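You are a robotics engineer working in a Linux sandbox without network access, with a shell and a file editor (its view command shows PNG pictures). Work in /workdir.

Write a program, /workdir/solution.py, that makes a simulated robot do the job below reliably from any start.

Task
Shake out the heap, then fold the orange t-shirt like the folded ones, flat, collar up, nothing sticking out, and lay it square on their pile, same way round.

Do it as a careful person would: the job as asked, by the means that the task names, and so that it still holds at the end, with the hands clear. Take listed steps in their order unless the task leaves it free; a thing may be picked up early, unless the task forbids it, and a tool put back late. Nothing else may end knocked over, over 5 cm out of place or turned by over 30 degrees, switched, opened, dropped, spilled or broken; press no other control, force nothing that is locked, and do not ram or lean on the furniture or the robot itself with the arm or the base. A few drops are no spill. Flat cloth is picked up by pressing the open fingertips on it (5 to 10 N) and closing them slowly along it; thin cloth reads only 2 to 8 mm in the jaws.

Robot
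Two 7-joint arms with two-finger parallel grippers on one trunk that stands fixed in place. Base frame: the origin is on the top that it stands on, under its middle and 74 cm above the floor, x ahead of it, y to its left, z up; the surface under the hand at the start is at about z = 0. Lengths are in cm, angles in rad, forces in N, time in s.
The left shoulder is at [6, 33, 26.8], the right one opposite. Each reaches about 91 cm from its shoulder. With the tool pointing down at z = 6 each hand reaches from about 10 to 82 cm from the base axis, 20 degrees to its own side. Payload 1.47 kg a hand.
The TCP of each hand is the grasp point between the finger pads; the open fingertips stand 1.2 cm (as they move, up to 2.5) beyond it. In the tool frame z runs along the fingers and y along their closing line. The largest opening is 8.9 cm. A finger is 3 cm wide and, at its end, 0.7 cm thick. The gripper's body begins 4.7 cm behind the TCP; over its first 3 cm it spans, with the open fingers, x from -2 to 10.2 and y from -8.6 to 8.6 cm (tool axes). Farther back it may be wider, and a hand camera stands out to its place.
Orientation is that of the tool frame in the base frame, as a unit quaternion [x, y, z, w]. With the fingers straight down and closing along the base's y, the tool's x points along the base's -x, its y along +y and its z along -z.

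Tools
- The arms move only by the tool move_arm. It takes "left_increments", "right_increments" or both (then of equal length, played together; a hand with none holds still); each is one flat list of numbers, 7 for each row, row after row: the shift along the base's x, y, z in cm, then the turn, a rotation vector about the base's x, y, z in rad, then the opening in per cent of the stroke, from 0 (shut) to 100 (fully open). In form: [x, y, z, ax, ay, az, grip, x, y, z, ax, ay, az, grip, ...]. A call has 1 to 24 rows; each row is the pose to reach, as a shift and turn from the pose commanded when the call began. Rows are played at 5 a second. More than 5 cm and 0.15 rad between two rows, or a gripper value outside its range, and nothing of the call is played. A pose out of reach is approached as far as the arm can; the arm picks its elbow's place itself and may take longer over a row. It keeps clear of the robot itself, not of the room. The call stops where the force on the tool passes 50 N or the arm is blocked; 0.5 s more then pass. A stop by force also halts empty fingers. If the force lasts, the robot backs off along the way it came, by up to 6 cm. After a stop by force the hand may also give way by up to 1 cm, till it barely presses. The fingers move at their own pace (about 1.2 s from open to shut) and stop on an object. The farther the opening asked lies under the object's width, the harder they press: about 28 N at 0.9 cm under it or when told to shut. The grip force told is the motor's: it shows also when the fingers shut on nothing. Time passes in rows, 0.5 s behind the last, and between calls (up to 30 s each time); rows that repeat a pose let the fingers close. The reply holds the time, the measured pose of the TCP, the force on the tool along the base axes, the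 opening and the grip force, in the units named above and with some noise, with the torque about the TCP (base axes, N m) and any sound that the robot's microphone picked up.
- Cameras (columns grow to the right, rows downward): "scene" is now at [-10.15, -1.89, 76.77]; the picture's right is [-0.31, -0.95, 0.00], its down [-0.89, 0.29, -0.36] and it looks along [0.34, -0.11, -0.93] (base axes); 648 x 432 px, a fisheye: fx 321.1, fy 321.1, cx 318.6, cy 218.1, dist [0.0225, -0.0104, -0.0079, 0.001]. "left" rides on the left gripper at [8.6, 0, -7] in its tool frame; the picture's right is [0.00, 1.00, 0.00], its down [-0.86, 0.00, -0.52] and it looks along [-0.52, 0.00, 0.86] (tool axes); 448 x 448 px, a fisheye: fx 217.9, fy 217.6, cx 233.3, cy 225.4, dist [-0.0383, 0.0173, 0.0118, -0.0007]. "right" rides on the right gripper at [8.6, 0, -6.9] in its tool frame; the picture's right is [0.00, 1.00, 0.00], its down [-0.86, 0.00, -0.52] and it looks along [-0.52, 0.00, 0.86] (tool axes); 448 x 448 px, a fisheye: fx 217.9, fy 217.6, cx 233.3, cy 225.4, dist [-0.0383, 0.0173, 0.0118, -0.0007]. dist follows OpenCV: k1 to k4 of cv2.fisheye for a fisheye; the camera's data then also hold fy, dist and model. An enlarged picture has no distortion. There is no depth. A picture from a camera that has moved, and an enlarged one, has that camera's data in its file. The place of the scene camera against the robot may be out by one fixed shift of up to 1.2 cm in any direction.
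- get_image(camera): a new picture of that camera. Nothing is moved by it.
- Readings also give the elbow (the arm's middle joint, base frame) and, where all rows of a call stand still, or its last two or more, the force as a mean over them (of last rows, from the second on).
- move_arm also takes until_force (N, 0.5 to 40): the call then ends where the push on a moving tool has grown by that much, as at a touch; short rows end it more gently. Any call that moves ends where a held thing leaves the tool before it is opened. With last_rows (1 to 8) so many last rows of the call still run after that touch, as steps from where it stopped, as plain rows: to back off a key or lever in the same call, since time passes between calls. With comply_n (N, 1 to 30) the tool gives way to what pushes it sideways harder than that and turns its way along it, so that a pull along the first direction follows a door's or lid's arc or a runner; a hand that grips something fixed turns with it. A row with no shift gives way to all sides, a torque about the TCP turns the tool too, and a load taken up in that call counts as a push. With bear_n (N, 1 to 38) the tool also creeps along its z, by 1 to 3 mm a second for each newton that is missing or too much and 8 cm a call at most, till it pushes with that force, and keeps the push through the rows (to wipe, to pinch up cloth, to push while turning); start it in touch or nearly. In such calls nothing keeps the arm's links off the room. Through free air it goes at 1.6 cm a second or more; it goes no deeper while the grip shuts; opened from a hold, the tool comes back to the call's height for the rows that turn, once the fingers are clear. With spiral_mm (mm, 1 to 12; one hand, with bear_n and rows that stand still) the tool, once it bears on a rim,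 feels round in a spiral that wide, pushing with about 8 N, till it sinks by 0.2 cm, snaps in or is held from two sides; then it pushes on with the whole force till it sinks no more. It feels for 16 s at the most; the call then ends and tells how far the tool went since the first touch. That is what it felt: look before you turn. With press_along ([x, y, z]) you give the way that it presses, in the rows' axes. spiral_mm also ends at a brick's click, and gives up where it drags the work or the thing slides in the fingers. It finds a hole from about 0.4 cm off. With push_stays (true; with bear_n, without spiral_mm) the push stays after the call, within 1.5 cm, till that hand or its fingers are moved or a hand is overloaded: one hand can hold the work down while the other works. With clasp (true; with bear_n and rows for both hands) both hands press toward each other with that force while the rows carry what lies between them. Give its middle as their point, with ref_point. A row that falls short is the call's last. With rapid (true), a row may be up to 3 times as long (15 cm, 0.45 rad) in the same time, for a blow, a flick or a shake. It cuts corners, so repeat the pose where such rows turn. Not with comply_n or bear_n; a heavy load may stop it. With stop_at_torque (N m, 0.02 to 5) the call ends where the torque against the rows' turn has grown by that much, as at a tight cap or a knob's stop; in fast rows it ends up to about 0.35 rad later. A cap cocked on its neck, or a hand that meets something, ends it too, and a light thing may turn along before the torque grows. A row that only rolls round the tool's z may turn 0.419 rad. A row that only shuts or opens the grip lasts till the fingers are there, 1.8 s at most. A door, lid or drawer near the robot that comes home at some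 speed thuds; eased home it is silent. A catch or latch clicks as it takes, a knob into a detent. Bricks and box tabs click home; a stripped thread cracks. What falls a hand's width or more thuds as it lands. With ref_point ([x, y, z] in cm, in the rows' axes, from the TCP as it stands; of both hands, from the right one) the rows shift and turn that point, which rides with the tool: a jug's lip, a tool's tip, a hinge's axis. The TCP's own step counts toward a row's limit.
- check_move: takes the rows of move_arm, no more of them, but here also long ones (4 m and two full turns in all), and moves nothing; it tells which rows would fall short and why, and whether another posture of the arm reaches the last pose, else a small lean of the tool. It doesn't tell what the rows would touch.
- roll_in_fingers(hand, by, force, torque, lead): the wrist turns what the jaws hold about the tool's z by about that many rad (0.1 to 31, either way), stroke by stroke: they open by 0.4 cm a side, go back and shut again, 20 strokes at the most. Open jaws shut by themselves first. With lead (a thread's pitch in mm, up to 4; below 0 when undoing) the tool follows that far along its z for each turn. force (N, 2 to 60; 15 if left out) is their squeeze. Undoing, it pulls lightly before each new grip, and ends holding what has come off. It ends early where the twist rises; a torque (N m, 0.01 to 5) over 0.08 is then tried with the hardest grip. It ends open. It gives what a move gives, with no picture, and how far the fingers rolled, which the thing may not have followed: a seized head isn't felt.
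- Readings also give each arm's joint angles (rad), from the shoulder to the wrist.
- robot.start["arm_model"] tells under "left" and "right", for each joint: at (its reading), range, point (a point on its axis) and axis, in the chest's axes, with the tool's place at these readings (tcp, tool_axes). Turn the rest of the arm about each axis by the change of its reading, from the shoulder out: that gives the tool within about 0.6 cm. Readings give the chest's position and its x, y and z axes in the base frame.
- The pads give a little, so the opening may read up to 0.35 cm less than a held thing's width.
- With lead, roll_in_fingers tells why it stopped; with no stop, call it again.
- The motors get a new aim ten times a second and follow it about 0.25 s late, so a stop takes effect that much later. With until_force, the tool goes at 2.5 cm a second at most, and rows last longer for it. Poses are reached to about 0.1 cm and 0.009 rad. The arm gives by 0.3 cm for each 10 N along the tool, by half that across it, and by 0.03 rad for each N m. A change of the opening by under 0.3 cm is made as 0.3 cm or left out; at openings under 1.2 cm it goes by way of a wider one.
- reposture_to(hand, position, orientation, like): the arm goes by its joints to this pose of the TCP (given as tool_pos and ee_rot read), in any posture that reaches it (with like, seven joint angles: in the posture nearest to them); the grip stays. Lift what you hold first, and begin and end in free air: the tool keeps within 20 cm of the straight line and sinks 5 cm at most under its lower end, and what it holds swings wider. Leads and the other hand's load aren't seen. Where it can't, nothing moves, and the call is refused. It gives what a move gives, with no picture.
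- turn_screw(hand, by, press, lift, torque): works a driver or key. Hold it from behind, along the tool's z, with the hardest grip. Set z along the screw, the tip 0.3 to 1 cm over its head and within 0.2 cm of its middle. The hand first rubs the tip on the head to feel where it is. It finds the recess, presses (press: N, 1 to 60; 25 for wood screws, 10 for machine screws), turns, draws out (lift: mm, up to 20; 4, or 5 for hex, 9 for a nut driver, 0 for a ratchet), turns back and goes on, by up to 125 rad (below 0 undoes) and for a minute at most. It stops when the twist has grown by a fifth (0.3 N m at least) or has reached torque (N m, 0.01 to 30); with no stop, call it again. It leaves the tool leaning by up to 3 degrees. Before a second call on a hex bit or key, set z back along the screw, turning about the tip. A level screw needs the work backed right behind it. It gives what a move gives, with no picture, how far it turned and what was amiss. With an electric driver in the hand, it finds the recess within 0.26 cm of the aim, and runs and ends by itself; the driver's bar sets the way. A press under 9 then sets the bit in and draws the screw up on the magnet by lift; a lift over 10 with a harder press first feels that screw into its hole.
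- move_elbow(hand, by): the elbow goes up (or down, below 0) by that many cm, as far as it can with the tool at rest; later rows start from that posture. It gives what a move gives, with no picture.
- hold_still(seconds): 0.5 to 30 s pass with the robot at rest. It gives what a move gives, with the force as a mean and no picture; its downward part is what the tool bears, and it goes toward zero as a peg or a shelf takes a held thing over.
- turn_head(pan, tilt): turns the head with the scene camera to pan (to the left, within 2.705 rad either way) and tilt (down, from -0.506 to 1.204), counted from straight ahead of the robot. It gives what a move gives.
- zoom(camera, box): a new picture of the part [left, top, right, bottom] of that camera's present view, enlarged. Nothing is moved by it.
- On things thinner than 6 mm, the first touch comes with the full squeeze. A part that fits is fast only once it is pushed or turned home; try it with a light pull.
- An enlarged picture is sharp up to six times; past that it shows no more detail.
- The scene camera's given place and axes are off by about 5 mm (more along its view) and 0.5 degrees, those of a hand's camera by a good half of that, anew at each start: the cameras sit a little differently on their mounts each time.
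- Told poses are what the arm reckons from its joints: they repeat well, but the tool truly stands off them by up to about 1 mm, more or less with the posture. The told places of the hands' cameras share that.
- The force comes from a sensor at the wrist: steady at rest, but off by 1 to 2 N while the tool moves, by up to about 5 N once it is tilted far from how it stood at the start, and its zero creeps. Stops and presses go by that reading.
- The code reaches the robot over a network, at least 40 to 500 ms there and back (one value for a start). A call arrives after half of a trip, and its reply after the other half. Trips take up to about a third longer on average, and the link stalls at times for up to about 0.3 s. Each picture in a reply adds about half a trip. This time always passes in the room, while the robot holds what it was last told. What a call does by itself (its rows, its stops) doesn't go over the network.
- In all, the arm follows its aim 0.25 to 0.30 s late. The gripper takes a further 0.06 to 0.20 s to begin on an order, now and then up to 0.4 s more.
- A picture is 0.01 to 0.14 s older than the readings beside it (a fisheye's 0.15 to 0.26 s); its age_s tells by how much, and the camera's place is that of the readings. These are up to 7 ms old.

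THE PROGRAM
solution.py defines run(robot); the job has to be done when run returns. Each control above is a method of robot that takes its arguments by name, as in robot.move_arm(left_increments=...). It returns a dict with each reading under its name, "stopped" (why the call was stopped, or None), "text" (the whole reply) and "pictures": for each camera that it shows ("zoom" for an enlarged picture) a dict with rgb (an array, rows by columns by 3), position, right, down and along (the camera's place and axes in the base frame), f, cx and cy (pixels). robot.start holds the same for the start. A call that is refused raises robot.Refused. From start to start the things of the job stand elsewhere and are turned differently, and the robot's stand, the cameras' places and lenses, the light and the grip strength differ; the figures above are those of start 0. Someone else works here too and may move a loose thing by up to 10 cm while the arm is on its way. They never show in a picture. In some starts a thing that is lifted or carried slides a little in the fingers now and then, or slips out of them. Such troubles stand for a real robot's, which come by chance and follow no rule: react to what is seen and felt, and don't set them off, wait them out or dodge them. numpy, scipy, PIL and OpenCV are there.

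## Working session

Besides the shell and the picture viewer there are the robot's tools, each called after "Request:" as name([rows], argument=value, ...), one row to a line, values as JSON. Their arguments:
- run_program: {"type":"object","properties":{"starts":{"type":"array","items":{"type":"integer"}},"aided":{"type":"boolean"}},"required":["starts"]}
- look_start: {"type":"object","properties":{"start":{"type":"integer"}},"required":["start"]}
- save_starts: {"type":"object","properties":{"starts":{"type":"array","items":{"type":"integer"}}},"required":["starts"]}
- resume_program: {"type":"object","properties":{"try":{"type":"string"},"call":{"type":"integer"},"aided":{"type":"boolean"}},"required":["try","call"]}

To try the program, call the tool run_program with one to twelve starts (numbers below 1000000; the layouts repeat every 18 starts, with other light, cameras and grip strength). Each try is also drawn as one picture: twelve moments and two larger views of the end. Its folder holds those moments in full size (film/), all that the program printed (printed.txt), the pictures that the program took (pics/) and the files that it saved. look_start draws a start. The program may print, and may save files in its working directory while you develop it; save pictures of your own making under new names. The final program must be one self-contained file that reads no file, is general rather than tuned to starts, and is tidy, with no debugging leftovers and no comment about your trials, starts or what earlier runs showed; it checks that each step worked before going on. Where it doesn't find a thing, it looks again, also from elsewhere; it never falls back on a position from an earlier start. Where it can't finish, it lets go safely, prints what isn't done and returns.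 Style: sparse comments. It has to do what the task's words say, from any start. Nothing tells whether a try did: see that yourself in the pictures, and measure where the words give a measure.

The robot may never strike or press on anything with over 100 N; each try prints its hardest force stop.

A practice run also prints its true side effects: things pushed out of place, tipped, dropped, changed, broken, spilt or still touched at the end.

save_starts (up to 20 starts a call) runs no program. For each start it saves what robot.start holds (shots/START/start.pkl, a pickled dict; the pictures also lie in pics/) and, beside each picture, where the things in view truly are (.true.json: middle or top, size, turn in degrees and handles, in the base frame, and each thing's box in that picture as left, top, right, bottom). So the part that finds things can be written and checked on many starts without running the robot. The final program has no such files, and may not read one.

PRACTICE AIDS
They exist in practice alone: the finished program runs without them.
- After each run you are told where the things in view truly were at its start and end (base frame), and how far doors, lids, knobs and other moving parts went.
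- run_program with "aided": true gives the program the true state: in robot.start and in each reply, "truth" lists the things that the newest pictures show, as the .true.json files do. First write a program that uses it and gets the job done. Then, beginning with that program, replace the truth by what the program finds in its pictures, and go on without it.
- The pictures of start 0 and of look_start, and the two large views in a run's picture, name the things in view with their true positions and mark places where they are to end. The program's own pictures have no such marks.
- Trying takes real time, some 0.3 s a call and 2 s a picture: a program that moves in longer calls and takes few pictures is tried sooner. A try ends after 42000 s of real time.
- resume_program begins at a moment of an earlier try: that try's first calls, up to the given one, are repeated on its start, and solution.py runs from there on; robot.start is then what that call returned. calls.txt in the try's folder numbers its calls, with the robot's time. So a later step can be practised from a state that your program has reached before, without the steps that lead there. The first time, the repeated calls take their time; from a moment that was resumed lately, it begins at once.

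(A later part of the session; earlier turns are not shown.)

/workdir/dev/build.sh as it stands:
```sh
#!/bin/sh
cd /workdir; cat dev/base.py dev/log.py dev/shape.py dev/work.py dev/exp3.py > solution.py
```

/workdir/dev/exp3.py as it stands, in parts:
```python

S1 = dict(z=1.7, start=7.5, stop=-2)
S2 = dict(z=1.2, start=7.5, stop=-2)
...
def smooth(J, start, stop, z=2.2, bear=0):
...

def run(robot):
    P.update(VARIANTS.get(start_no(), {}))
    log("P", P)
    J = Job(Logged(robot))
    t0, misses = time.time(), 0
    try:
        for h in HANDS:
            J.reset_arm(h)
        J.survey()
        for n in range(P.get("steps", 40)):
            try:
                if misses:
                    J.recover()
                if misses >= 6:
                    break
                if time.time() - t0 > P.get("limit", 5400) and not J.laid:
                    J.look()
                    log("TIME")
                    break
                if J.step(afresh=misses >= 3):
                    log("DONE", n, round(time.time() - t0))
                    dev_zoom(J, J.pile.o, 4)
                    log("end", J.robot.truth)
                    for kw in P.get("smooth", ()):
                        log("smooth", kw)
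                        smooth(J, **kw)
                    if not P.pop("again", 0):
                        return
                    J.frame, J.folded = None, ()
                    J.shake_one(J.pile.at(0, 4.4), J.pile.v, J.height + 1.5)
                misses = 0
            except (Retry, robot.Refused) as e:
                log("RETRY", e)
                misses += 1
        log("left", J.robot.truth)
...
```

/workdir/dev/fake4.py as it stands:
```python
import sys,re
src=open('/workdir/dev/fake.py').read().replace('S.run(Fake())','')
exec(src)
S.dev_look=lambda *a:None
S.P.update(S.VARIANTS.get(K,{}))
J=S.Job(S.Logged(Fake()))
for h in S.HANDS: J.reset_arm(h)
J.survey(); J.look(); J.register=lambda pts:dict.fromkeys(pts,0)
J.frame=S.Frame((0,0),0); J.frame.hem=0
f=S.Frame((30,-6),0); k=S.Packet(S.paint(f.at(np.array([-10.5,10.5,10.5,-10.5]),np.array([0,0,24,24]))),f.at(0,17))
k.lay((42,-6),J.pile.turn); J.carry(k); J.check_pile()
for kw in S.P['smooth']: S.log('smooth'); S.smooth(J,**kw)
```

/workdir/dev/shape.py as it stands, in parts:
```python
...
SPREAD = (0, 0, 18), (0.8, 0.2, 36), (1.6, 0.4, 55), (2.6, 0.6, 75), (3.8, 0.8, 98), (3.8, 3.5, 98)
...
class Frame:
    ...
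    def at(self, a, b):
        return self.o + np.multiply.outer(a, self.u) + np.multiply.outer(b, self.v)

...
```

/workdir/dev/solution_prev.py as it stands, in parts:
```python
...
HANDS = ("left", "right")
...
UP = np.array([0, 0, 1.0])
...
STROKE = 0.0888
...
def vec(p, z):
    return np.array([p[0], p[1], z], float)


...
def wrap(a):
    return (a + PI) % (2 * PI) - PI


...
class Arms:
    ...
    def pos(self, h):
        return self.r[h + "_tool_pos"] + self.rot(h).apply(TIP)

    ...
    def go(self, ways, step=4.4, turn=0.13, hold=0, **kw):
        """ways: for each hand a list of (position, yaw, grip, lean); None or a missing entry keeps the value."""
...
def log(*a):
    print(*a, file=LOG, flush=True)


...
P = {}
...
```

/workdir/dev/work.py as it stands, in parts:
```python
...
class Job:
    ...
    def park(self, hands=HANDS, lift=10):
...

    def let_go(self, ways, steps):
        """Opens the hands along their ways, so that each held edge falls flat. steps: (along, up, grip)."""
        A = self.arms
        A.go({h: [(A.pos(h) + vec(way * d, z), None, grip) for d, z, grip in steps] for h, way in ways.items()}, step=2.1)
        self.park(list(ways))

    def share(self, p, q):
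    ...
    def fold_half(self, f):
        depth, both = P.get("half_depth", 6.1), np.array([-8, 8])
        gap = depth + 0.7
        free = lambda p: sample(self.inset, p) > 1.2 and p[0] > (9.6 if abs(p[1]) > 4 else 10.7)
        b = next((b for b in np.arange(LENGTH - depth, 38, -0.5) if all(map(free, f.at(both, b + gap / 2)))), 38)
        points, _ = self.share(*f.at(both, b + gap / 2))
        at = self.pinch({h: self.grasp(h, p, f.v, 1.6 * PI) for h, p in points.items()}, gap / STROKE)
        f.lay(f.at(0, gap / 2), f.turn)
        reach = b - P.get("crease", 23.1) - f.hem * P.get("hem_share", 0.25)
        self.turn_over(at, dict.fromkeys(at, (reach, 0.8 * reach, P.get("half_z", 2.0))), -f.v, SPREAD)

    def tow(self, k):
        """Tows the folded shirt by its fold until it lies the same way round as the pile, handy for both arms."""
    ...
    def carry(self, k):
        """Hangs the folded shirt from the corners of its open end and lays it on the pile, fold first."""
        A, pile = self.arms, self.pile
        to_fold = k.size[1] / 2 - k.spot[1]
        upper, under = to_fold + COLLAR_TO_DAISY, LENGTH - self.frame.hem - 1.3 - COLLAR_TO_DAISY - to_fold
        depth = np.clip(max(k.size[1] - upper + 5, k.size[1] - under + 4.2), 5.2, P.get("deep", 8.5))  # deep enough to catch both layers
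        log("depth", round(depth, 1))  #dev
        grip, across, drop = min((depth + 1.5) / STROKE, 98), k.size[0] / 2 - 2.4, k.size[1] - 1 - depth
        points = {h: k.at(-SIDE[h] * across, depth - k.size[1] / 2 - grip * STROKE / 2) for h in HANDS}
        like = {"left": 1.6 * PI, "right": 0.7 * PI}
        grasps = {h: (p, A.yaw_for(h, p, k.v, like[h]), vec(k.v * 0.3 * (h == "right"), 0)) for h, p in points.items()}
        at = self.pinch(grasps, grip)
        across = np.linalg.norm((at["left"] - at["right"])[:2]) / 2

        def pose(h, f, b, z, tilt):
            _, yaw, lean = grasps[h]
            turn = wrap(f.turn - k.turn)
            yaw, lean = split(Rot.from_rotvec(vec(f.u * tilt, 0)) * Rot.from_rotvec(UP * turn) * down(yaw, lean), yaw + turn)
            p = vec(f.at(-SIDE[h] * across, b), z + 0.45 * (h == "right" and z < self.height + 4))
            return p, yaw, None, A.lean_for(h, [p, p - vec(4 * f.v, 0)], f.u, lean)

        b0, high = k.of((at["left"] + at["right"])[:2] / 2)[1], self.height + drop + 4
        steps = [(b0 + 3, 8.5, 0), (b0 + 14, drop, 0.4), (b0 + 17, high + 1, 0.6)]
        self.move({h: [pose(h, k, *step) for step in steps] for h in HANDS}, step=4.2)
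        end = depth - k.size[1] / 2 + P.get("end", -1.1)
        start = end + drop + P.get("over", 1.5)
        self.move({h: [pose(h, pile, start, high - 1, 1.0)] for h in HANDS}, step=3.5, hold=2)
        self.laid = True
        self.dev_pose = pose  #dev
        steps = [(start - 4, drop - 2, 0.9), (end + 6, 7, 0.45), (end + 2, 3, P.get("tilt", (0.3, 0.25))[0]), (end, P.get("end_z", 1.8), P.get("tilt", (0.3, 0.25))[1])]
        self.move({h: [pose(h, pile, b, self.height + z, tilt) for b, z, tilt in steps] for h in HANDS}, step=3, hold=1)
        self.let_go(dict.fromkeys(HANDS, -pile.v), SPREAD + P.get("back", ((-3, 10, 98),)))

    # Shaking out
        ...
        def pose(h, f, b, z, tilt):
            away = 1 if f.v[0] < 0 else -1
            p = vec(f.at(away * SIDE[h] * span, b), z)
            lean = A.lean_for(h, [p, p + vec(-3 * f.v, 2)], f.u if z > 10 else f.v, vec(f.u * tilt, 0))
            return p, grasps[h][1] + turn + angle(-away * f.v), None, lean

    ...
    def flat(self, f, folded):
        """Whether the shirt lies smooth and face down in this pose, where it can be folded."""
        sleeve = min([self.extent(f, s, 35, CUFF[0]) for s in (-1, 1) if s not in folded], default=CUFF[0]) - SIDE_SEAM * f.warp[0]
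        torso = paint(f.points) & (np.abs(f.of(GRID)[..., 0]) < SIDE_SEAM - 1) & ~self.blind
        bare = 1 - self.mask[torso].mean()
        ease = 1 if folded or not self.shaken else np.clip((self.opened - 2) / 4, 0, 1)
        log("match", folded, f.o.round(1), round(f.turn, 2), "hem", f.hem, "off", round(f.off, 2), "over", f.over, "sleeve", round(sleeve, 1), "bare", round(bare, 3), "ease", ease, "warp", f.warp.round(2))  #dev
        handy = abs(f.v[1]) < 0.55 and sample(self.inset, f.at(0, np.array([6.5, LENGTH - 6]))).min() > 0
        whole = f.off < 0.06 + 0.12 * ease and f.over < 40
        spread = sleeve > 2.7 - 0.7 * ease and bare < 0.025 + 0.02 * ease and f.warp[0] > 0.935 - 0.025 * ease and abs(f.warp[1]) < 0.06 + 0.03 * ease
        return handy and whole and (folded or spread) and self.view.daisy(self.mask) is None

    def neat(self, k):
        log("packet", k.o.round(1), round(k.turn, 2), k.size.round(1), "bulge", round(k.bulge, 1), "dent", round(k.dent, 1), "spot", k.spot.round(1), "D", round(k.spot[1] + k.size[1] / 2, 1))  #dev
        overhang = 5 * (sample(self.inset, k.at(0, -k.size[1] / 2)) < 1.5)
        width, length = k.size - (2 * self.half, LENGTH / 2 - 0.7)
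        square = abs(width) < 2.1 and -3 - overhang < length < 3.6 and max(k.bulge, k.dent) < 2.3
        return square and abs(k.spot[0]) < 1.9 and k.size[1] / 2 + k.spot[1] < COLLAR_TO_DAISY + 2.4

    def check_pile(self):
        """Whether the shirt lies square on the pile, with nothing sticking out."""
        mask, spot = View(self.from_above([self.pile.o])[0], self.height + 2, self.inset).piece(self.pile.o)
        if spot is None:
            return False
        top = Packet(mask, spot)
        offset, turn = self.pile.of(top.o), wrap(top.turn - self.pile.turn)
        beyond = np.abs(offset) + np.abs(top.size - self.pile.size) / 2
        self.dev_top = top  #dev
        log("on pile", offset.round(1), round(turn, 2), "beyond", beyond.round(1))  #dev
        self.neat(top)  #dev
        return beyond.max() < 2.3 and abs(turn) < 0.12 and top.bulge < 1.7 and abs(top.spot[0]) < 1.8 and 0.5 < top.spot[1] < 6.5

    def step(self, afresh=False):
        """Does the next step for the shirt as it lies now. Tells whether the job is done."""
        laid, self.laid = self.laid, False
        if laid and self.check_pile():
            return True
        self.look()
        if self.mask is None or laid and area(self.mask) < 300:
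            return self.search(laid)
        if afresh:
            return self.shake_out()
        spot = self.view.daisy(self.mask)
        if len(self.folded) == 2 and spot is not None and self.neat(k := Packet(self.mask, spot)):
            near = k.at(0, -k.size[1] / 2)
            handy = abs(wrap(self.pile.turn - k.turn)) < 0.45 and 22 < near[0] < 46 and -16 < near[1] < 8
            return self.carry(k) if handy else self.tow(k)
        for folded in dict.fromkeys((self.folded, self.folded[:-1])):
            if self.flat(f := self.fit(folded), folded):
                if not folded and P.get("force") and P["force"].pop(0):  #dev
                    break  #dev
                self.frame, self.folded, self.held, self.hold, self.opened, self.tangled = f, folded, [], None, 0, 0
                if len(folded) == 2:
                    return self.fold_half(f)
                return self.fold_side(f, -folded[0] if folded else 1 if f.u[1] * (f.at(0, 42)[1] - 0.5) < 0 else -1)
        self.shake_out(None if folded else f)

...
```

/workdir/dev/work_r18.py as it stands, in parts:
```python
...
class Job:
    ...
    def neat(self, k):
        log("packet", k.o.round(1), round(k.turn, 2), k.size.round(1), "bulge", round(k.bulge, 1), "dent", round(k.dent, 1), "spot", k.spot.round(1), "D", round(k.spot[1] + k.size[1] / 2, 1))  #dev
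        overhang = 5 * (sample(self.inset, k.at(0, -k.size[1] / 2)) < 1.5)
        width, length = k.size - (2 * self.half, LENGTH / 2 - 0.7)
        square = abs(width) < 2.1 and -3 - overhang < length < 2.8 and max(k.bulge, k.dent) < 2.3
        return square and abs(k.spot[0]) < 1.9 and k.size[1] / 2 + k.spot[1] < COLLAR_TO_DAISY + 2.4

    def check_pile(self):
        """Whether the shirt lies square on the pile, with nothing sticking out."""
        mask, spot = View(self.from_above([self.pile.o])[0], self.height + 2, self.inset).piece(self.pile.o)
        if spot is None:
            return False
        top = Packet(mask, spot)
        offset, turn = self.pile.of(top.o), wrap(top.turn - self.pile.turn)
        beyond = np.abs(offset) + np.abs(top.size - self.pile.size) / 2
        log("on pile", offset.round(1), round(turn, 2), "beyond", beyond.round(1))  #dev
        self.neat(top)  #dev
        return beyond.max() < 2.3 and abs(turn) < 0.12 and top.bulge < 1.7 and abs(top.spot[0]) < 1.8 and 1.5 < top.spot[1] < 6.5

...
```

View /workdir/pics/m.png

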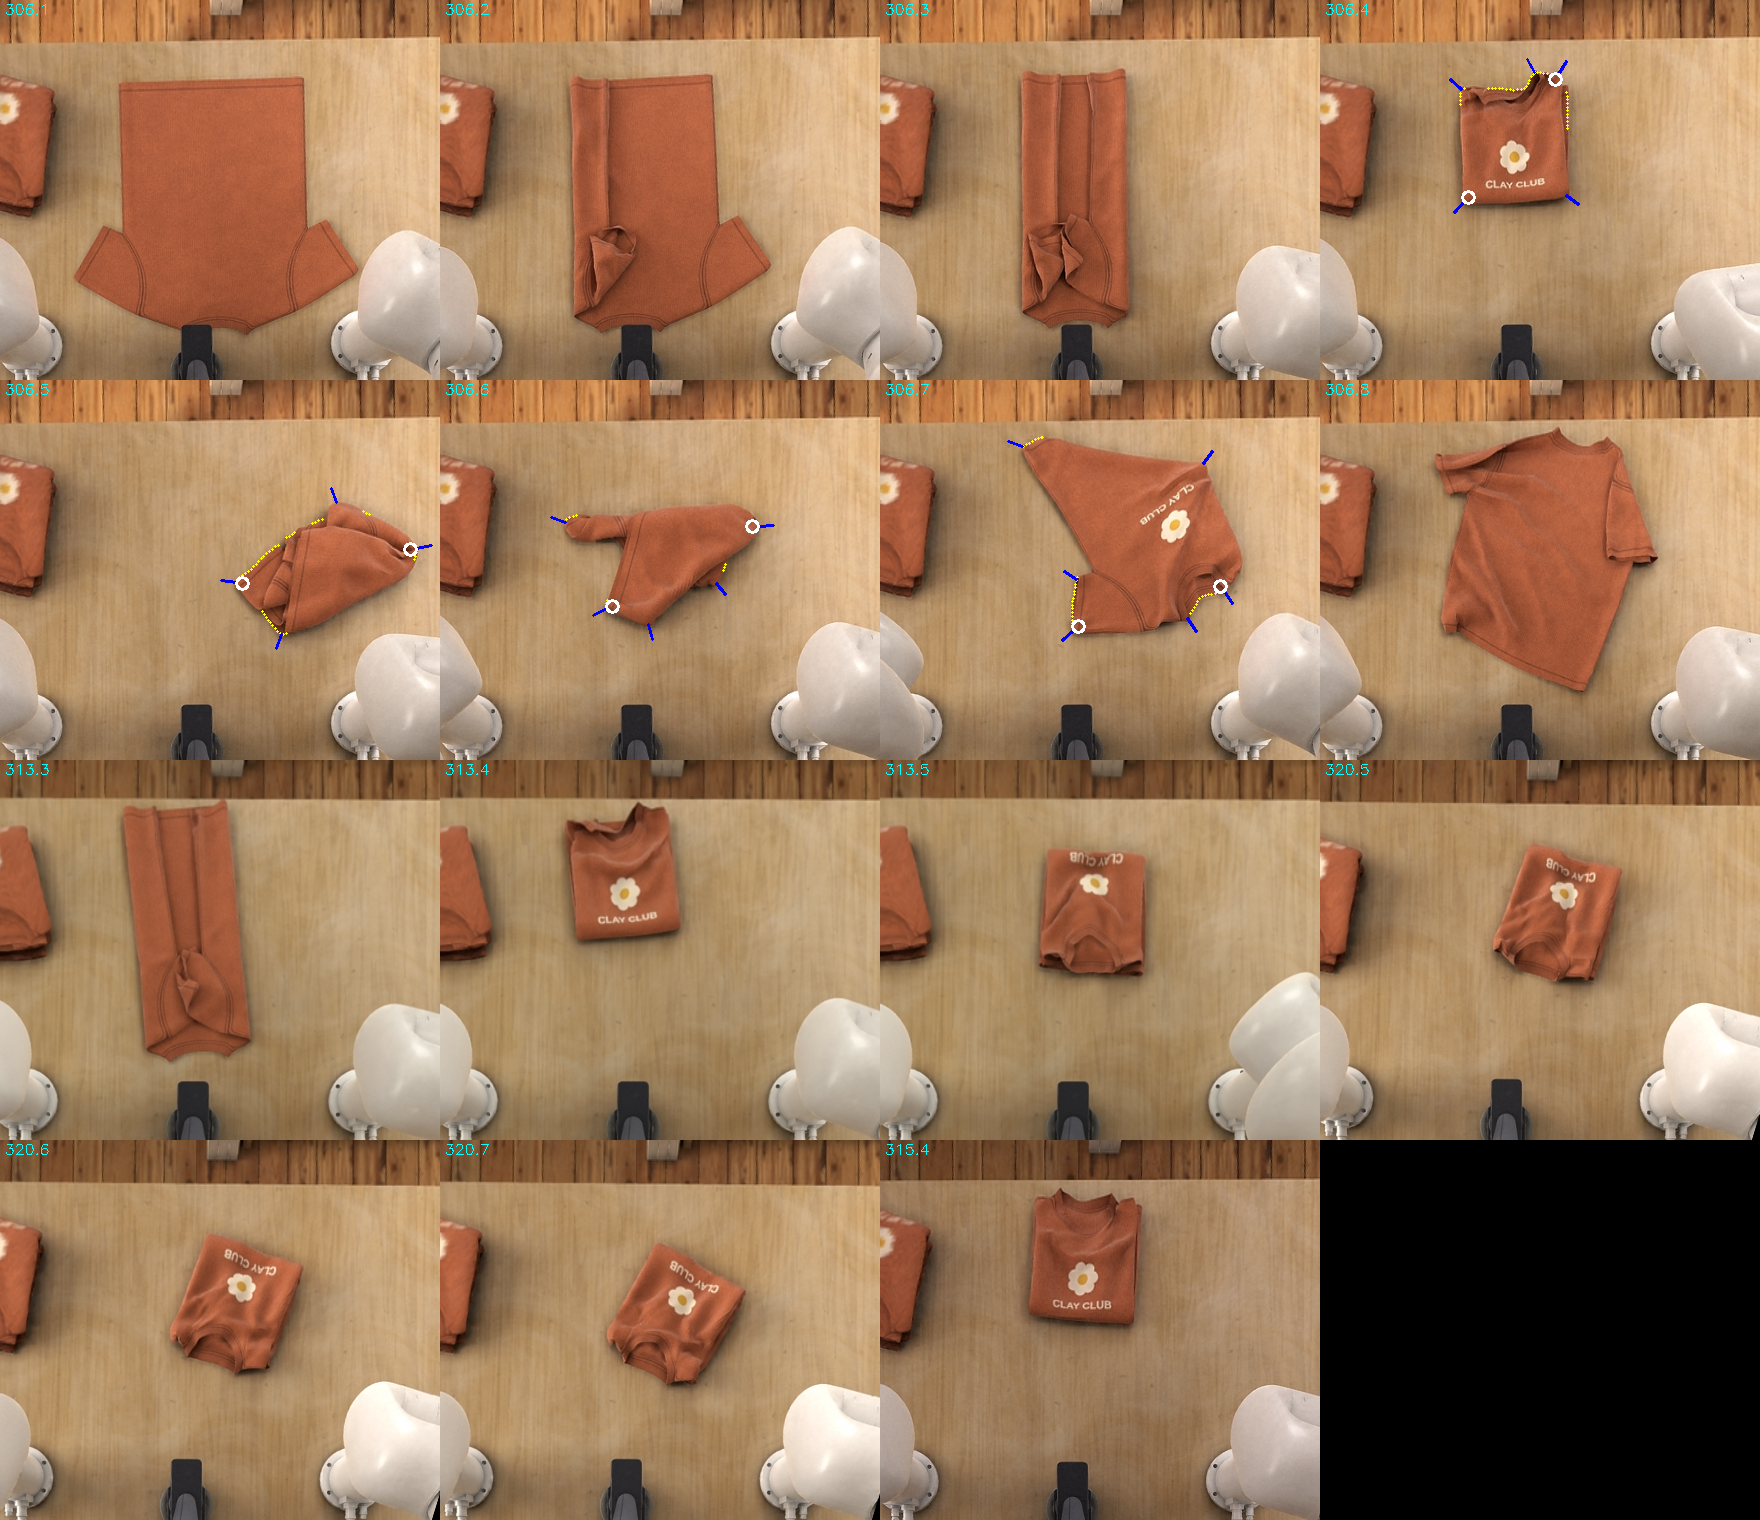

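```bash
cd /workdir; cp dev/work.py dev/work_r19.py; python3 - <<'EOF'
p='dev/work.py'; s=open(p).read()
def rep(a,b):
    global s
    assert s.count(a)==1,(s.count(a),a)
    s=s.replace(a,b)
rep('''reach = b - P.get("crease", 23.1) - f.hem * P.get("hem_share", 0.25)''','''reach = b - P.get("crease", 24.8) - f.hem / 2''')
rep('''5.2, P.get("deep", 8.5))''','''5.2, 6.8)''')
rep('''min((depth + 1.5) / STROKE, 98)''','''min((depth + 1.5) / STROKE, 86)''')
rep('''        self.dev_pose = pose  #dev
''','')
rep('''        self.dev_top = top  #dev
''','')
rep('''(end + 2, 3, P.get("tilt", (0.3, 0.25))[0]), (end, P.get("end_z", 1.8), P.get("tilt", (0.3, 0.25))[1])]''','''(end + 2, 3.3, 0.3), (end, 2.2, 0.25)]''')
rep('''        self.let_go(dict.fromkeys(HANDS, -pile.v), SPREAD + P.get("back", ((-3, 10, 98),)))
''','''        if self.spread(dict.fromkeys(HANDS, -pile.v), SPREAD + ((0, 7.5, 98),)):
            self.stroke({h: pose(h, pile, 2.5 - pile.size[1] / 2, self.height + 2.4, 0.1) for h in HANDS}, -2 * pile.v)
        self.park()

    def stroke(self, poses, way):
        """Presses the shut fingers lightly on the cloth and draws them along, to flatten what a pinch left standing."""
        A = self.arms
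        if A.go({h: [(p + 7 * UP, yaw, None, lean), (None, None, 3), (p,)] for h, (p, yaw, _, lean) in poses.items()}, step=3.6):
            A.go({h: [(None,)] * 4 for h in poses}, bear_n=3)
            A.go({h: [(A.pos(h) + vec(way, 0),)] for h in poses}, step=0.8, bear_n=3)
        A.go({h: [(A.pos(h) + 4 * UP,)] for h in poses})
''')
rep('''    def let_go(self, ways, steps):
        """Opens the hands along their ways, so that each held edge falls flat. steps: (along, up, grip)."""
        A = self.arms
        A.go({h: [(A.pos(h) + vec(way * d, z), None, grip) for d, z, grip in steps] for h, way in ways.items()}, step=2.1)
        self.park(list(ways))
''','''    def spread(self, ways, steps):
        """Opens the hands along their ways, so that each held edge falls flat. steps: (along, up, grip)."""
        A = self.arms
        return A.go({h: [(A.pos(h) + vec(way * d, z), None, grip) for d, z, grip in steps] for h, way in ways.items()}, step=2.1)

    def let_go(self, ways, steps):
        self.spread(ways, steps)
        self.park(list(ways))
''')
rep('''    def neat(self, k):
''','''    def handy(self, k):
        """Whether both hands can take the folded shirt to the pile from where it lies."""
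        near = k.at(0, -k.size[1] / 2)
        return abs(wrap(self.pile.turn - k.turn)) < 0.45 and 22 < near[0] < 46 and -16 < near[1] < 8

    def neat(self, k):
''')
rep('''max(k.bulge, k.dent) < 2.3
''','''k.dent < 2.3 and k.bulge < (2.3 if self.handy(k) else 3.5)
''')
rep('''            near = k.at(0, -k.size[1] / 2)
            handy = abs(wrap(self.pile.turn - k.turn)) < 0.45 and 22 < near[0] < 46 and -16 < near[1] < 8
            return self.carry(k) if handy else self.tow(k)
''','''            return self.carry(k) if self.handy(k) else self.tow(k)
''')
rep('''        handy = abs(f.v[1]) < 0.55''','''        placed = abs(f.v[1]) < 0.55''')
rep('''        return handy and whole and''','''        return placed and whole and''')
rep('''-3 - overhang < length < 3.6''','''-3 - overhang < length < 2.8''')
rep('''and 0.5 < top.spot[1] < 6.5''','''and 1.5 < top.spot[1] < 6.5''')
open(p,'w').write(s)
p='dev/exp3.py'; s=open(p).read()
a,b=s.index('S1 = dict'),s.index('def run(robot)')
s=s[:a]+'VARIANTS = {1: dict(steps=3), 2: dict(steps=4)}\n\n\n'+s[b:]
rep('''                    for kw in P.get("smooth", ()):
                        log("smooth", kw)
                        smooth(J, **kw)
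''','')
rep('P.get("limit", 5400)','P.get("limit", 13000)')
open(p,'w').write(s)
EOF
sh dev/build.sh; sed -i '/^for kw in S.P/d' dev/fake4.py; python3 dev/fake4.py 314; cut -c1-170 /tmp/dry_start314/log.txt | tail -14; python3 dev/fake.py 1; python3 dev/fake.py 2; grep -c . /tmp/dry_start[12]/log.txt; grep -i "trace\|error\|REACH" /tmp/dry_start[12]/log.txt | cut -c1-200; cd dev; python3 t8.py 18 256,294,292,253,258,262 v | cut -c1-60 | awk '{printf "%s %s %s %s; ", $1,$2,$3,$4} END{print ""}'
```

```text
#15 move:move_arm t=10.8 (+2.6, real 0/2) | l [47.4, 2.0, 29.0] F[0, 0, 0] o0.3 g0 j3=0.0 | r [47.5, -14.7, 28.9] F[0, 0, 0] o0.3 g0 j3=0.0  
#16 move:move_arm t=14.4 (+3.6, real 0/2) | l [51.4, 46.6, 26.3] F[0, 0, 0] o0.3 g0 j3=0.0 | r [51.5, 29.9, 26.2] F[0, 0, 0] o0.3 g0 j3=0.0  
#17 move:move_arm t=17.4 (+3.0, real 0/2) | l [33.6, 46.6, 8.7] F[0, 0, 0] o0.3 g0 j3=0.0 | r [33.6, 29.9, 9.1] F[0, 0, 0] o0.3 g0 j3=0.0  
#18 spread:move_arm t=20.0 (+2.6, real 0/2) | l [33.6, 46.6, 16.2] F[0, 0, 0] o8.7 g0 j3=0.0 | r [33.6, 29.9, 16.6] F[0, 0, 0] o8.7 g0 j3=0.0  
#19 stroke:move_arm t=21.6 (+1.6, real 0/2) | l [32.2, 46.6, 9.0] F[0, 0, 0] o0.3 g0 j3=0.0 | r [32.3, 29.9, 9.3] F[0, 0, 0] o0.3 g0 j3=0.0  
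#20 stroke:move_arm t=23.0 (+1.4, real 0/2) | l [32.2, 46.6, 9.0] F[0, 0, 0] o0.3 g0 j3=0.0 | r [32.3, 29.9, 9.3] F[0, 0, 0] o0.3 g0 j3=0.0  
#21 stroke:move_arm t=24.2 (+1.2, real 0/2) | l [30.2, 46.6, 9.0] F[0, 0, 0] o0.3 g0 j3=0.0 | r [30.3, 29.9, 9.3] F[0, 0, 0] o0.3 g0 j3=0.0  
#22 stroke:move_arm t=25.0 (+0.8, real 0/2) | l [30.2, 46.6, 13.0] F[0, 0, 0] o0.3 g0 j3=0.0 | r [30.3, 29.9, 13.3] F[0, 0, 0] o0.3 g0 j3=0.0  
#23 park:move_arm t=27.2 (+2.2, real 0/2) | l [29.0, 46.0, 30.5] F[0, 0, 0] o4.44 g0 j3=0.0 | r [29.0, -46.0, 30.5] F[0, 0, 0] o4.44 g0 j3=0.0  
#24 from_above:move_arm t=28.4 (+1.2, real 0/2) | l [37.1, 38.6, 31.5] F[0, 0, 0] o4.44 g0 j3=0.0 | r [29.0, -46.0, 30.5] F[0, 0, 0] o4.44 g0 j3=0.0  
#25 hand_picture:get_image t=28.4 (+0.0, real 0/2) | l [37.1, 38.6, 31.5] F[0, 0, 0] o4.44 g0 j3=0.0 | r [29.0, -46.0, 30.5] F[0, 0, 0] o4.44 g0 j3=0.0  
#26 park:move_arm t=29.2 (+0.8, real 0/2) | l [29.0, 46.0, 30.5] F[0, 0, 0] o4.44 g0 j3=0.0 | r [29.0, -46.0, 30.5] F[0, 0, 0] o4.44 g0 j3=0.0  
on pile [0.  0.2] -0.0 beyond [0.8 1.2]
packet [42.3 38.6] 0.0 [19.6 22.2] bulge 0.0 dent 0.0 spot [-0.   5.6] D 16.7
/tmp/dry_start1/log.txt:61
/tmp/dry_start2/log.txt:64
256.1 ['one'] | pile; 256.2 ['two None'] |; 256.3 ['one'] | match; 256.4 ['two None'] |; 256.5 ['two None'] |; 256.6 ['two None'] |; 256.7 ['one'] | match; 256.8 ['two None'] |; 256.9 ['two hem'] |; 256.10 ['one'] | match; 256.11 ['two hem'] |; 256.12 ['one'] | match; 256.13 ['two None'] |; 294.1 ['one'] | pile; 294.2 ['two None'] |; 294.3 ['two None'] |; 294.4 ['two None'] |; 294.5 ['two None'] |; 294.6 ['two None'] |; 294.7 ['one'] | match; 294.8 ['two hem'] |; 294.9 ['one'] | match; 294.10 ['two hem'] |; 294.11 ['one'] | match; 294.12 ['two None'] |; 294.13 ['two None'] |; 294.14 ['two None'] |;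 294.15 ['two None'] |; 294.16 ['two None'] |; 294.17 ['two None'] |; 294.18 ['one'] | match; 294.19 ['two None'] |; 294.20 ['two hem'] |; 294.21 ['one'] | match; 294.22 ['two None'] |; 292.1 ['one'] | pile; 292.2 ['two None'] |; 292.3 ['two None'] |; 292.4 ['two None'] |; 292.5 ['two None'] |; 292.6 ['two shoulders'] |; 292.7 ['two None'] |; 292.8 ['two None'] |; 292.9 ['two None'] |; 292.10 ['two None'] |; 292.11 ['two None'] |; 292.12 ['two None'] |; 292.13 ['one'] | match; 292.14 ['two None'] |; 253.1 ['one'] | pile; 253.2 ['two None'] |; 253.3 ['two None'] |; 253.4 ['two None'] |; 253.5 ['two hem'] |; 253.6 ['two hem'] |; 253.7 ['side 1'] |; 253.8 ['side -1'] |; 253.9 ['half'] | match; 253.10 ['tow'] | packet; 253.11 ['carry'] | packet; 258.1 ['one'] | pile; 258.2 ['two None'] |; 258.3 ['two None'] |; 258.4 ['two hem'] |; 258.5 ['two hem'] |; 258.6 ['two hem'] |; 258.7 ['two hem'] |; 258.8 ['one'] | match; 258.9 ['two hem'] |; 258.10 ['two hem'] |; 258.11 ['side 1'] |; 258.12 ['side -1'] |; 258.13 ['half'] | match; 258.14 ['tow'] | packet; 258.15 ['carry'] | packet; 262.1 ['one'] | pile; 262.2 ['two None'] |; 262.3 ['two hem'] |; 262.4 ['side -1'] |; 262.5 ['side 1'] |; 262.6 ['half'] | match; 262.7 ['tow'] | packet; 262.8 ['carry'] | packet; 
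```

```bash
cd /workdir; sed -i 's/pose(h, pile, 2.5 - pile.size\[1\] \/ 2/pose(h, pile, 3 - pile.size[1] \/ 2/' dev/work.py; sh dev/build.sh; cp dev/work.py dev/work_r20.py; cp dev/shape.py dev/shape_r20.py; python3 -c "print([s%18 for s in (325,328,330,334,343,346,348,352,361,364,366,370)])"; python3 dev/fake4.py 314; tail -1 /tmp/dry_start314/log.txt
```

```text
[1, 4, 6, 10, 1, 4, 6, 10, 1, 4, 6, 10]
packet [42.3 38.6] 0.0 [19.6 22.2] bulge 0.0 dent 0.0 spot [-0.   5.6] D 16.7
```

Request:
run_program(starts=[325,328,330,334,343,346,348,352,361,364,366,370], aided=true)

```text
start 325: the program ran to its end; ended at 235 s after 109 calls; force stops 0; side effects: none; picture: runs/020_start325/film.png
truly, at the start (base frame, cm): orange t-shirt middle [35.2, -22.8, 3.5], its own corners (two of the hem, then the upper outer ends) [[43.3, -23.4, 0.2], [35.4, -25.3, 0.2], [33.5, -13.2, 0.1], [41.2, -30.3, 0.4]], the middle of its top edge [27.3, -17.4, 0.1], 17% lying open; folded orange t-shirt middle [42.8, 39.5, 3.1], turned 87.0 degrees; folded orange t-shirt middle [41.9, 40.7, 1.0], turned 84.0 degrees
truly, at the end (base frame, cm): orange t-shirt middle [43.1, 40.1, 5.5], its own corners (two of the hem, then the upper outer ends) [[31.1, 36.8, 4.7], [31.7, 45.0, 5.6], [41.3, 41.4, 4.6], [42.3, 35.9, 5.7]], the middle of its top edge [31.8, 41.5, 5.3], 27% lying open; folded orange t-shirt middle [42.8, 39.5, 3.1], turned 87.0 degrees; folded orange t-shirt middle [41.9, 40.7, 1.0], turned 84.0 degrees

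start 328: the program ran to its end; ended at 591 s after 272 calls; force stops 0; side effects: none; picture: runs/020_start328/film.png
truly, at the start (base frame, cm): orange t-shirt middle [30.2, -17.9, 3.5], its own corners (two of the hem, then the upper outer ends) [[38.3, -18.4, 0.2], [30.4, -20.3, 0.2], [28.5, -8.2, 0.1], [36.2, -25.3, 0.4]], the middle of its top edge [22.3, -12.4, 0.1], 17% lying open; folded orange t-shirt middle [37.2, 43.6, 3.1], turned 89.0 degrees; folded orange t-shirt middle [36.3, 44.5, 1.0], turned 86.0 degrees
truly, at the end (base frame, cm): orange t-shirt middle [23.7, 0.8, 1.3], its own corners (two of the hem, then the upper outer ends) [[13.3, -3.7, 3.3], [13.5, 4.3, 2.8], [19.6, 3.2, 0.7], [23.7, -7.0, 1.4]], the middle of its top edge [14.7, 0.6, 4.1], 27% lying open; folded orange t-shirt middle [37.2, 43.6, 3.1], turned 89.0 degrees; folded orange t-shirt middle [36.3, 44.5, 1.0], turned 86.0 degrees

start 330: the program ran to its end; ended at 233 s after 122 calls; force stops 0; side effects: none; picture: runs/020_start330/film.png
truly, at the start (base frame, cm): orange t-shirt middle [40.2, -32.9, 3.5], its own corners (two of the hem, then the upper outer ends) [[48.3, -33.4, 0.2], [40.4, -35.4, 0.2], [38.5, -23.2, 0.1], [46.2, -40.3, 0.4]], the middle of its top edge [32.3, -27.4, 0.1], 17% lying open; folded orange t-shirt middle [46.7, 29.0, 3.1], turned 93.0 degrees; folded orange t-shirt middle [45.6, 29.6, 1.0], turned 90.0 degrees
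truly, at the end (base frame, cm): orange t-shirt middle [46.9, 29.8, 5.4], its own corners (two of the hem, then the upper outer ends) [[36.0, 26.7, 5.0], [35.7, 33.9, 4.3], [46.8, 28.3, 4.6], [47.1, 24.4, 5.6]], the middle of its top edge [35.7, 27.5, 4.7], 27% lying open; folded orange t-shirt middle [46.7, 29.0, 3.1], turned 93.0 degrees; folded orange t-shirt middle [45.6, 29.6, 1.0], turned 90.0 degrees

start 334: the program ran to its end; ended at 518 s after 258 calls; force stops 0; side effects: none; picture: runs/020_start334/film.png
truly, at the start (base frame, cm): orange t-shirt middle [36.8, -26.2, 3.5], its own corners (two of the hem, then the upper outer ends) [[28.7, -25.6, 0.2], [36.6, -23.7, 0.2], [38.4, -35.8, 0.1], [30.8, -18.8, 0.4]], the middle of its top edge [44.7, -31.6, 0.1], 16% lying open; folded orange t-shirt middle [39.2, 34.9, 3.1], turned 87.0 degrees; folded orange t-shirt middle [38.3, 36.0, 1.0], turned 85.0 degrees
truly, at the end (base frame, cm): orange t-shirt middle [40.8, -5.4, 0.7], its own corners (two of the hem, then the upper outer ends) [[30.5, -25.1, 0.2], [13.4, 0.8, 0.4], [40.2, 19.4, 0.6], [54.0, -25.1, 2.0]], the middle of its top edge [55.0, 2.6, 1.9], 80% lying open; folded orange t-shirt middle [39.2, 34.9, 3.1], turned 87.0 degrees; folded orange t-shirt middle [38.3, 36.0, 1.0], turned 85.0 degrees

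start 343: the program ran to its end; ended at 328 s after 163 calls; force stops 0; side effects: none; picture: runs/020_start343/film.png
truly, at the start (base frame, cm): orange t-shirt middle [35.2, -22.9, 3.5], its own corners (two of the hem, then the upper outer ends) [[43.3, -23.4, 0.2], [35.4, -25.4, 0.2], [33.5, -13.2, 0.1], [41.2, -30.3, 0.4]], the middle of its top edge [27.3, -17.4, 0.1], 17% lying open; folded orange t-shirt middle [42.8, 39.5, 3.1], turned 87.0 degrees; folded orange t-shirt middle [42.0, 40.6, 1.0], turned 84.0 degrees
truly, at the end (base frame, cm): orange t-shirt middle [43.0, 40.3, 5.4], its own corners (two of the hem, then the upper outer ends) [[30.6, 37.5, 5.4], [32.5, 45.3, 4.8], [42.4, 43.0, 5.5], [41.4, 37.1, 4.7]], the middle of its top edge [32.2, 41.5, 4.4], 27% lying open; folded orange t-shirt middle [42.8, 39.5, 3.1], turned 87.0 degrees; folded orange t-shirt middle [42.0, 40.6, 1.0], turned 84.0 degrees

start 346: the program ran to its end; ended at 335 s after 166 calls; force stops 0; side effects: none; picture: runs/020_start346/film.png
truly, at the start (base frame, cm): orange t-shirt middle [30.2, -17.9, 3.5], its own corners (two of the hem, then the upper outer ends) [[38.3, -18.4, 0.2], [30.4, -20.3, 0.2], [28.5, -8.2, 0.1], [36.2, -25.3, 0.4]], the middle of its top edge [22.3, -12.4, 0.1], 17% lying open; folded orange t-shirt middle [37.2, 43.6, 3.1], turned 89.0 degrees; folded orange t-shirt middle [36.3, 44.5, 1.0], turned 86.0 degrees
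truly, at the end (base frame, cm): orange t-shirt middle [37.0, 44.1, 5.4], its own corners (two of the hem, then the upper outer ends) [[25.8, 39.6, 5.1], [27.5, 50.5, 5.2], [36.4, 44.9, 5.5], [36.2, 39.4, 5.7]], the middle of its top edge [25.8, 44.6, 4.3], 27% lying open; folded orange t-shirt middle [37.2, 43.6, 3.1], turned 89.0 degrees; folded orange t-shirt middle [36.3, 44.5, 1.0], turned 86.0 degrees

start 348: the program ran to its end; ended at 517 s after 258 calls; force stops 0; side effects: none; picture: runs/020_start348/film.png
truly, at the start (base frame, cm): orange t-shirt middle [40.2, -32.8, 3.5], its own corners (two of the hem, then the upper outer ends) [[48.3, -33.4, 0.2], [40.4, -35.3, 0.2], [38.5, -23.2, 0.1], [46.2, -40.3, 0.4]], the middle of its top edge [32.3, -27.4, 0.1], 17% lying open; folded orange t-shirt middle [46.7, 29.1, 3.1], turned 93.0 degrees; folded orange t-shirt middle [45.6, 29.7, 1.0], turned 90.0 degrees
truly, at the end (base frame, cm): orange t-shirt middle [37.0, -26.9, 1.7], its own corners (two of the hem, then the upper outer ends) [[44.0, -23.5, 3.0], [37.2, -53.4, 2.5], [37.5, -21.6, 1.1], [36.7, -5.2, 2.2]], the middle of its top edge [31.5, -16.1, 1.5], 31% lying open; folded orange t-shirt middle [46.7, 29.1, 3.1], turned 93.0 degrees; folded orange t-shirt middle [45.6, 29.7, 1.0], turned 90.0 degrees

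start 352: the program ran to its end; ended at 509 s after 259 calls; force stops 0; side effects: none; picture: runs/020_start352/film.png
truly, at the start (base frame, cm): orange t-shirt middle [36.8, -26.2, 3.5], its own corners (two of the hem, then the upper outer ends) [[28.7, -25.6, 0.2], [36.6, -23.7, 0.2], [38.4, -35.8, 0.1], [30.8, -18.8, 0.4]], the middle of its top edge [44.7, -31.6, 0.1], 16% lying open; folded orange t-shirt middle [39.2, 34.9, 3.1], turned 87.0 degrees; folded orange t-shirt middle [38.3, 36.0, 1.0], turned 85.0 degrees
truly, at the end (base frame, cm): orange t-shirt middle [39.4, 35.3, 5.4], its own corners (two of the hem, then the upper outer ends) [[26.1, 32.0, 5.4], [27.7, 40.8, 6.0], [36.3, 33.6, 4.6], [42.3, 28.5, 5.5]], the middle of its top edge [28.4, 34.6, 5.9], 27% lying open; folded orange t-shirt middle [39.2, 34.9, 3.1], turned 87.0 degrees; folded orange t-shirt middle [38.3, 36.0, 1.0], turned 85.0 degrees

start 361: the program ran to its end; ended at 278 s after 136 calls; force stops 0; side effects: none; picture: runs/020_start361/film.png
truly, at the start (base frame, cm): orange t-shirt middle [35.2, -22.9, 3.5], its own corners (two of the hem, then the upper outer ends) [[43.3, -23.4, 0.2], [35.4, -25.4, 0.2], [33.5, -13.2, 0.1], [41.2, -30.3, 0.4]], the middle of its top edge [27.3, -17.4, 0.1], 17% lying open; folded orange t-shirt middle [42.8, 39.5, 3.1], turned 87.0 degrees; folded orange t-shirt middle [42.0, 40.6, 1.0], turned 84.0 degrees
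truly, at the end (base frame, cm): orange t-shirt middle [43.7, 39.3, 5.5], its own corners (two of the hem, then the upper outer ends) [[31.9, 37.1, 5.2], [31.7, 44.0, 4.3], [41.5, 43.3, 4.7], [49.4, 34.8, 5.6]], the middle of its top edge [32.1, 38.7, 6.8], 27% lying open; folded orange t-shirt middle [42.8, 39.5, 3.1], turned 87.0 degrees; folded orange t-shirt middle [42.0, 40.6, 1.0], turned 84.0 degrees

start 364: the program ran to its end; ended at 262 s after 137 calls; force stops 0; side effects: none; picture: runs/020_start364/film.png
truly, at the start (base frame, cm): orange t-shirt middle [30.2, -17.9, 3.5], its own corners (two of the hem, then the upper outer ends) [[38.3, -18.4, 0.2], [30.4, -20.3, 0.2], [28.5, -8.2, 0.1], [36.2, -25.3, 0.4]], the middle of its top edge [22.3, -12.4, 0.1], 17% lying open; folded orange t-shirt middle [37.2, 43.6, 3.1], turned 89.0 degrees; folded orange t-shirt middle [36.3, 44.5, 1.0], turned 86.0 degrees
truly, at the end (base frame, cm): orange t-shirt middle [38.3, 44.2, 5.4], its own corners (two of the hem, then the upper outer ends) [[26.6, 41.1, 4.9], [27.0, 48.0, 4.4], [34.0, 44.7, 4.6], [43.0, 36.4, 5.0]], the middle of its top edge [27.1, 44.7, 5.7], 28% lying open; folded orange t-shirt middle [37.2, 43.6, 3.1], turned 89.0 degrees; folded orange t-shirt middle [36.3, 44.5, 1.0], turned 86.0 degrees

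start 366: the program ran to its end; ended at 579 s after 257 calls; force stops 0; side effects: none; picture: runs/020_start366/film.png
truly, at the start (base frame, cm): orange t-shirt middle [40.2, -32.9, 3.5], its own corners (two of the hem, then the upper outer ends) [[48.3, -33.4, 0.2], [40.4, -35.4, 0.2], [38.5, -23.2, 0.1], [46.2, -40.3, 0.4]], the middle of its top edge [32.3, -27.4, 0.1], 17% lying open; folded orange t-shirt middle [46.7, 29.0, 3.1], turned 93.0 degrees; folded orange t-shirt middle [45.6, 29.6, 1.0], turned 90.0 degrees
truly, at the end (base frame, cm): orange t-shirt middle [43.9, -10.1, 0.6], its own corners (two of the hem, then the upper outer ends) [[25.2, 11.3, 0.7], [16.7, -20.6, 0.9], [50.2, -32.2, 0.1], [58.0, 11.1, 1.4]], the middle of its top edge [53.1, -16.8, 0.7], 79% lying open; folded orange t-shirt middle [46.7, 29.0, 3.1], turned 93.0 degrees; folded orange t-shirt middle [45.6, 29.6, 1.0], turned 90.0 degrees

start 370: the program ran to its end; ended at 204 s after 109 calls; force stops 0; side effects: none; picture: runs/020_start370/film.png
truly, at the start (base frame, cm): orange t-shirt middle [36.8, -26.2, 3.5], its own corners (two of the hem, then the upper outer ends) [[28.7, -25.6, 0.2], [36.6, -23.7, 0.2], [38.4, -35.8, 0.1], [30.8, -18.8, 0.4]], the middle of its top edge [44.7, -31.6, 0.1], 16% lying open; folded orange t-shirt middle [39.2, 34.9, 3.1], turned 87.0 degrees; folded orange t-shirt middle [38.3, 36.0, 1.0], turned 85.0 degrees
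truly, at the end (base frame, cm): orange t-shirt middle [40.1, 35.9, 5.3], its own corners (two of the hem, then the upper outer ends) [[27.8, 33.0, 5.2], [36.2, 45.6, 5.1], [38.6, 40.0, 5.5], [39.1, 33.1, 4.7]], the middle of its top edge [29.4, 37.1, 4.8], 26% lying open; folded orange t-shirt middle [39.2, 34.9, 3.1], turned 87.0 degrees; folded orange t-shirt middle [38.3, 36.0, 1.0], turned 85.0 degrees
```

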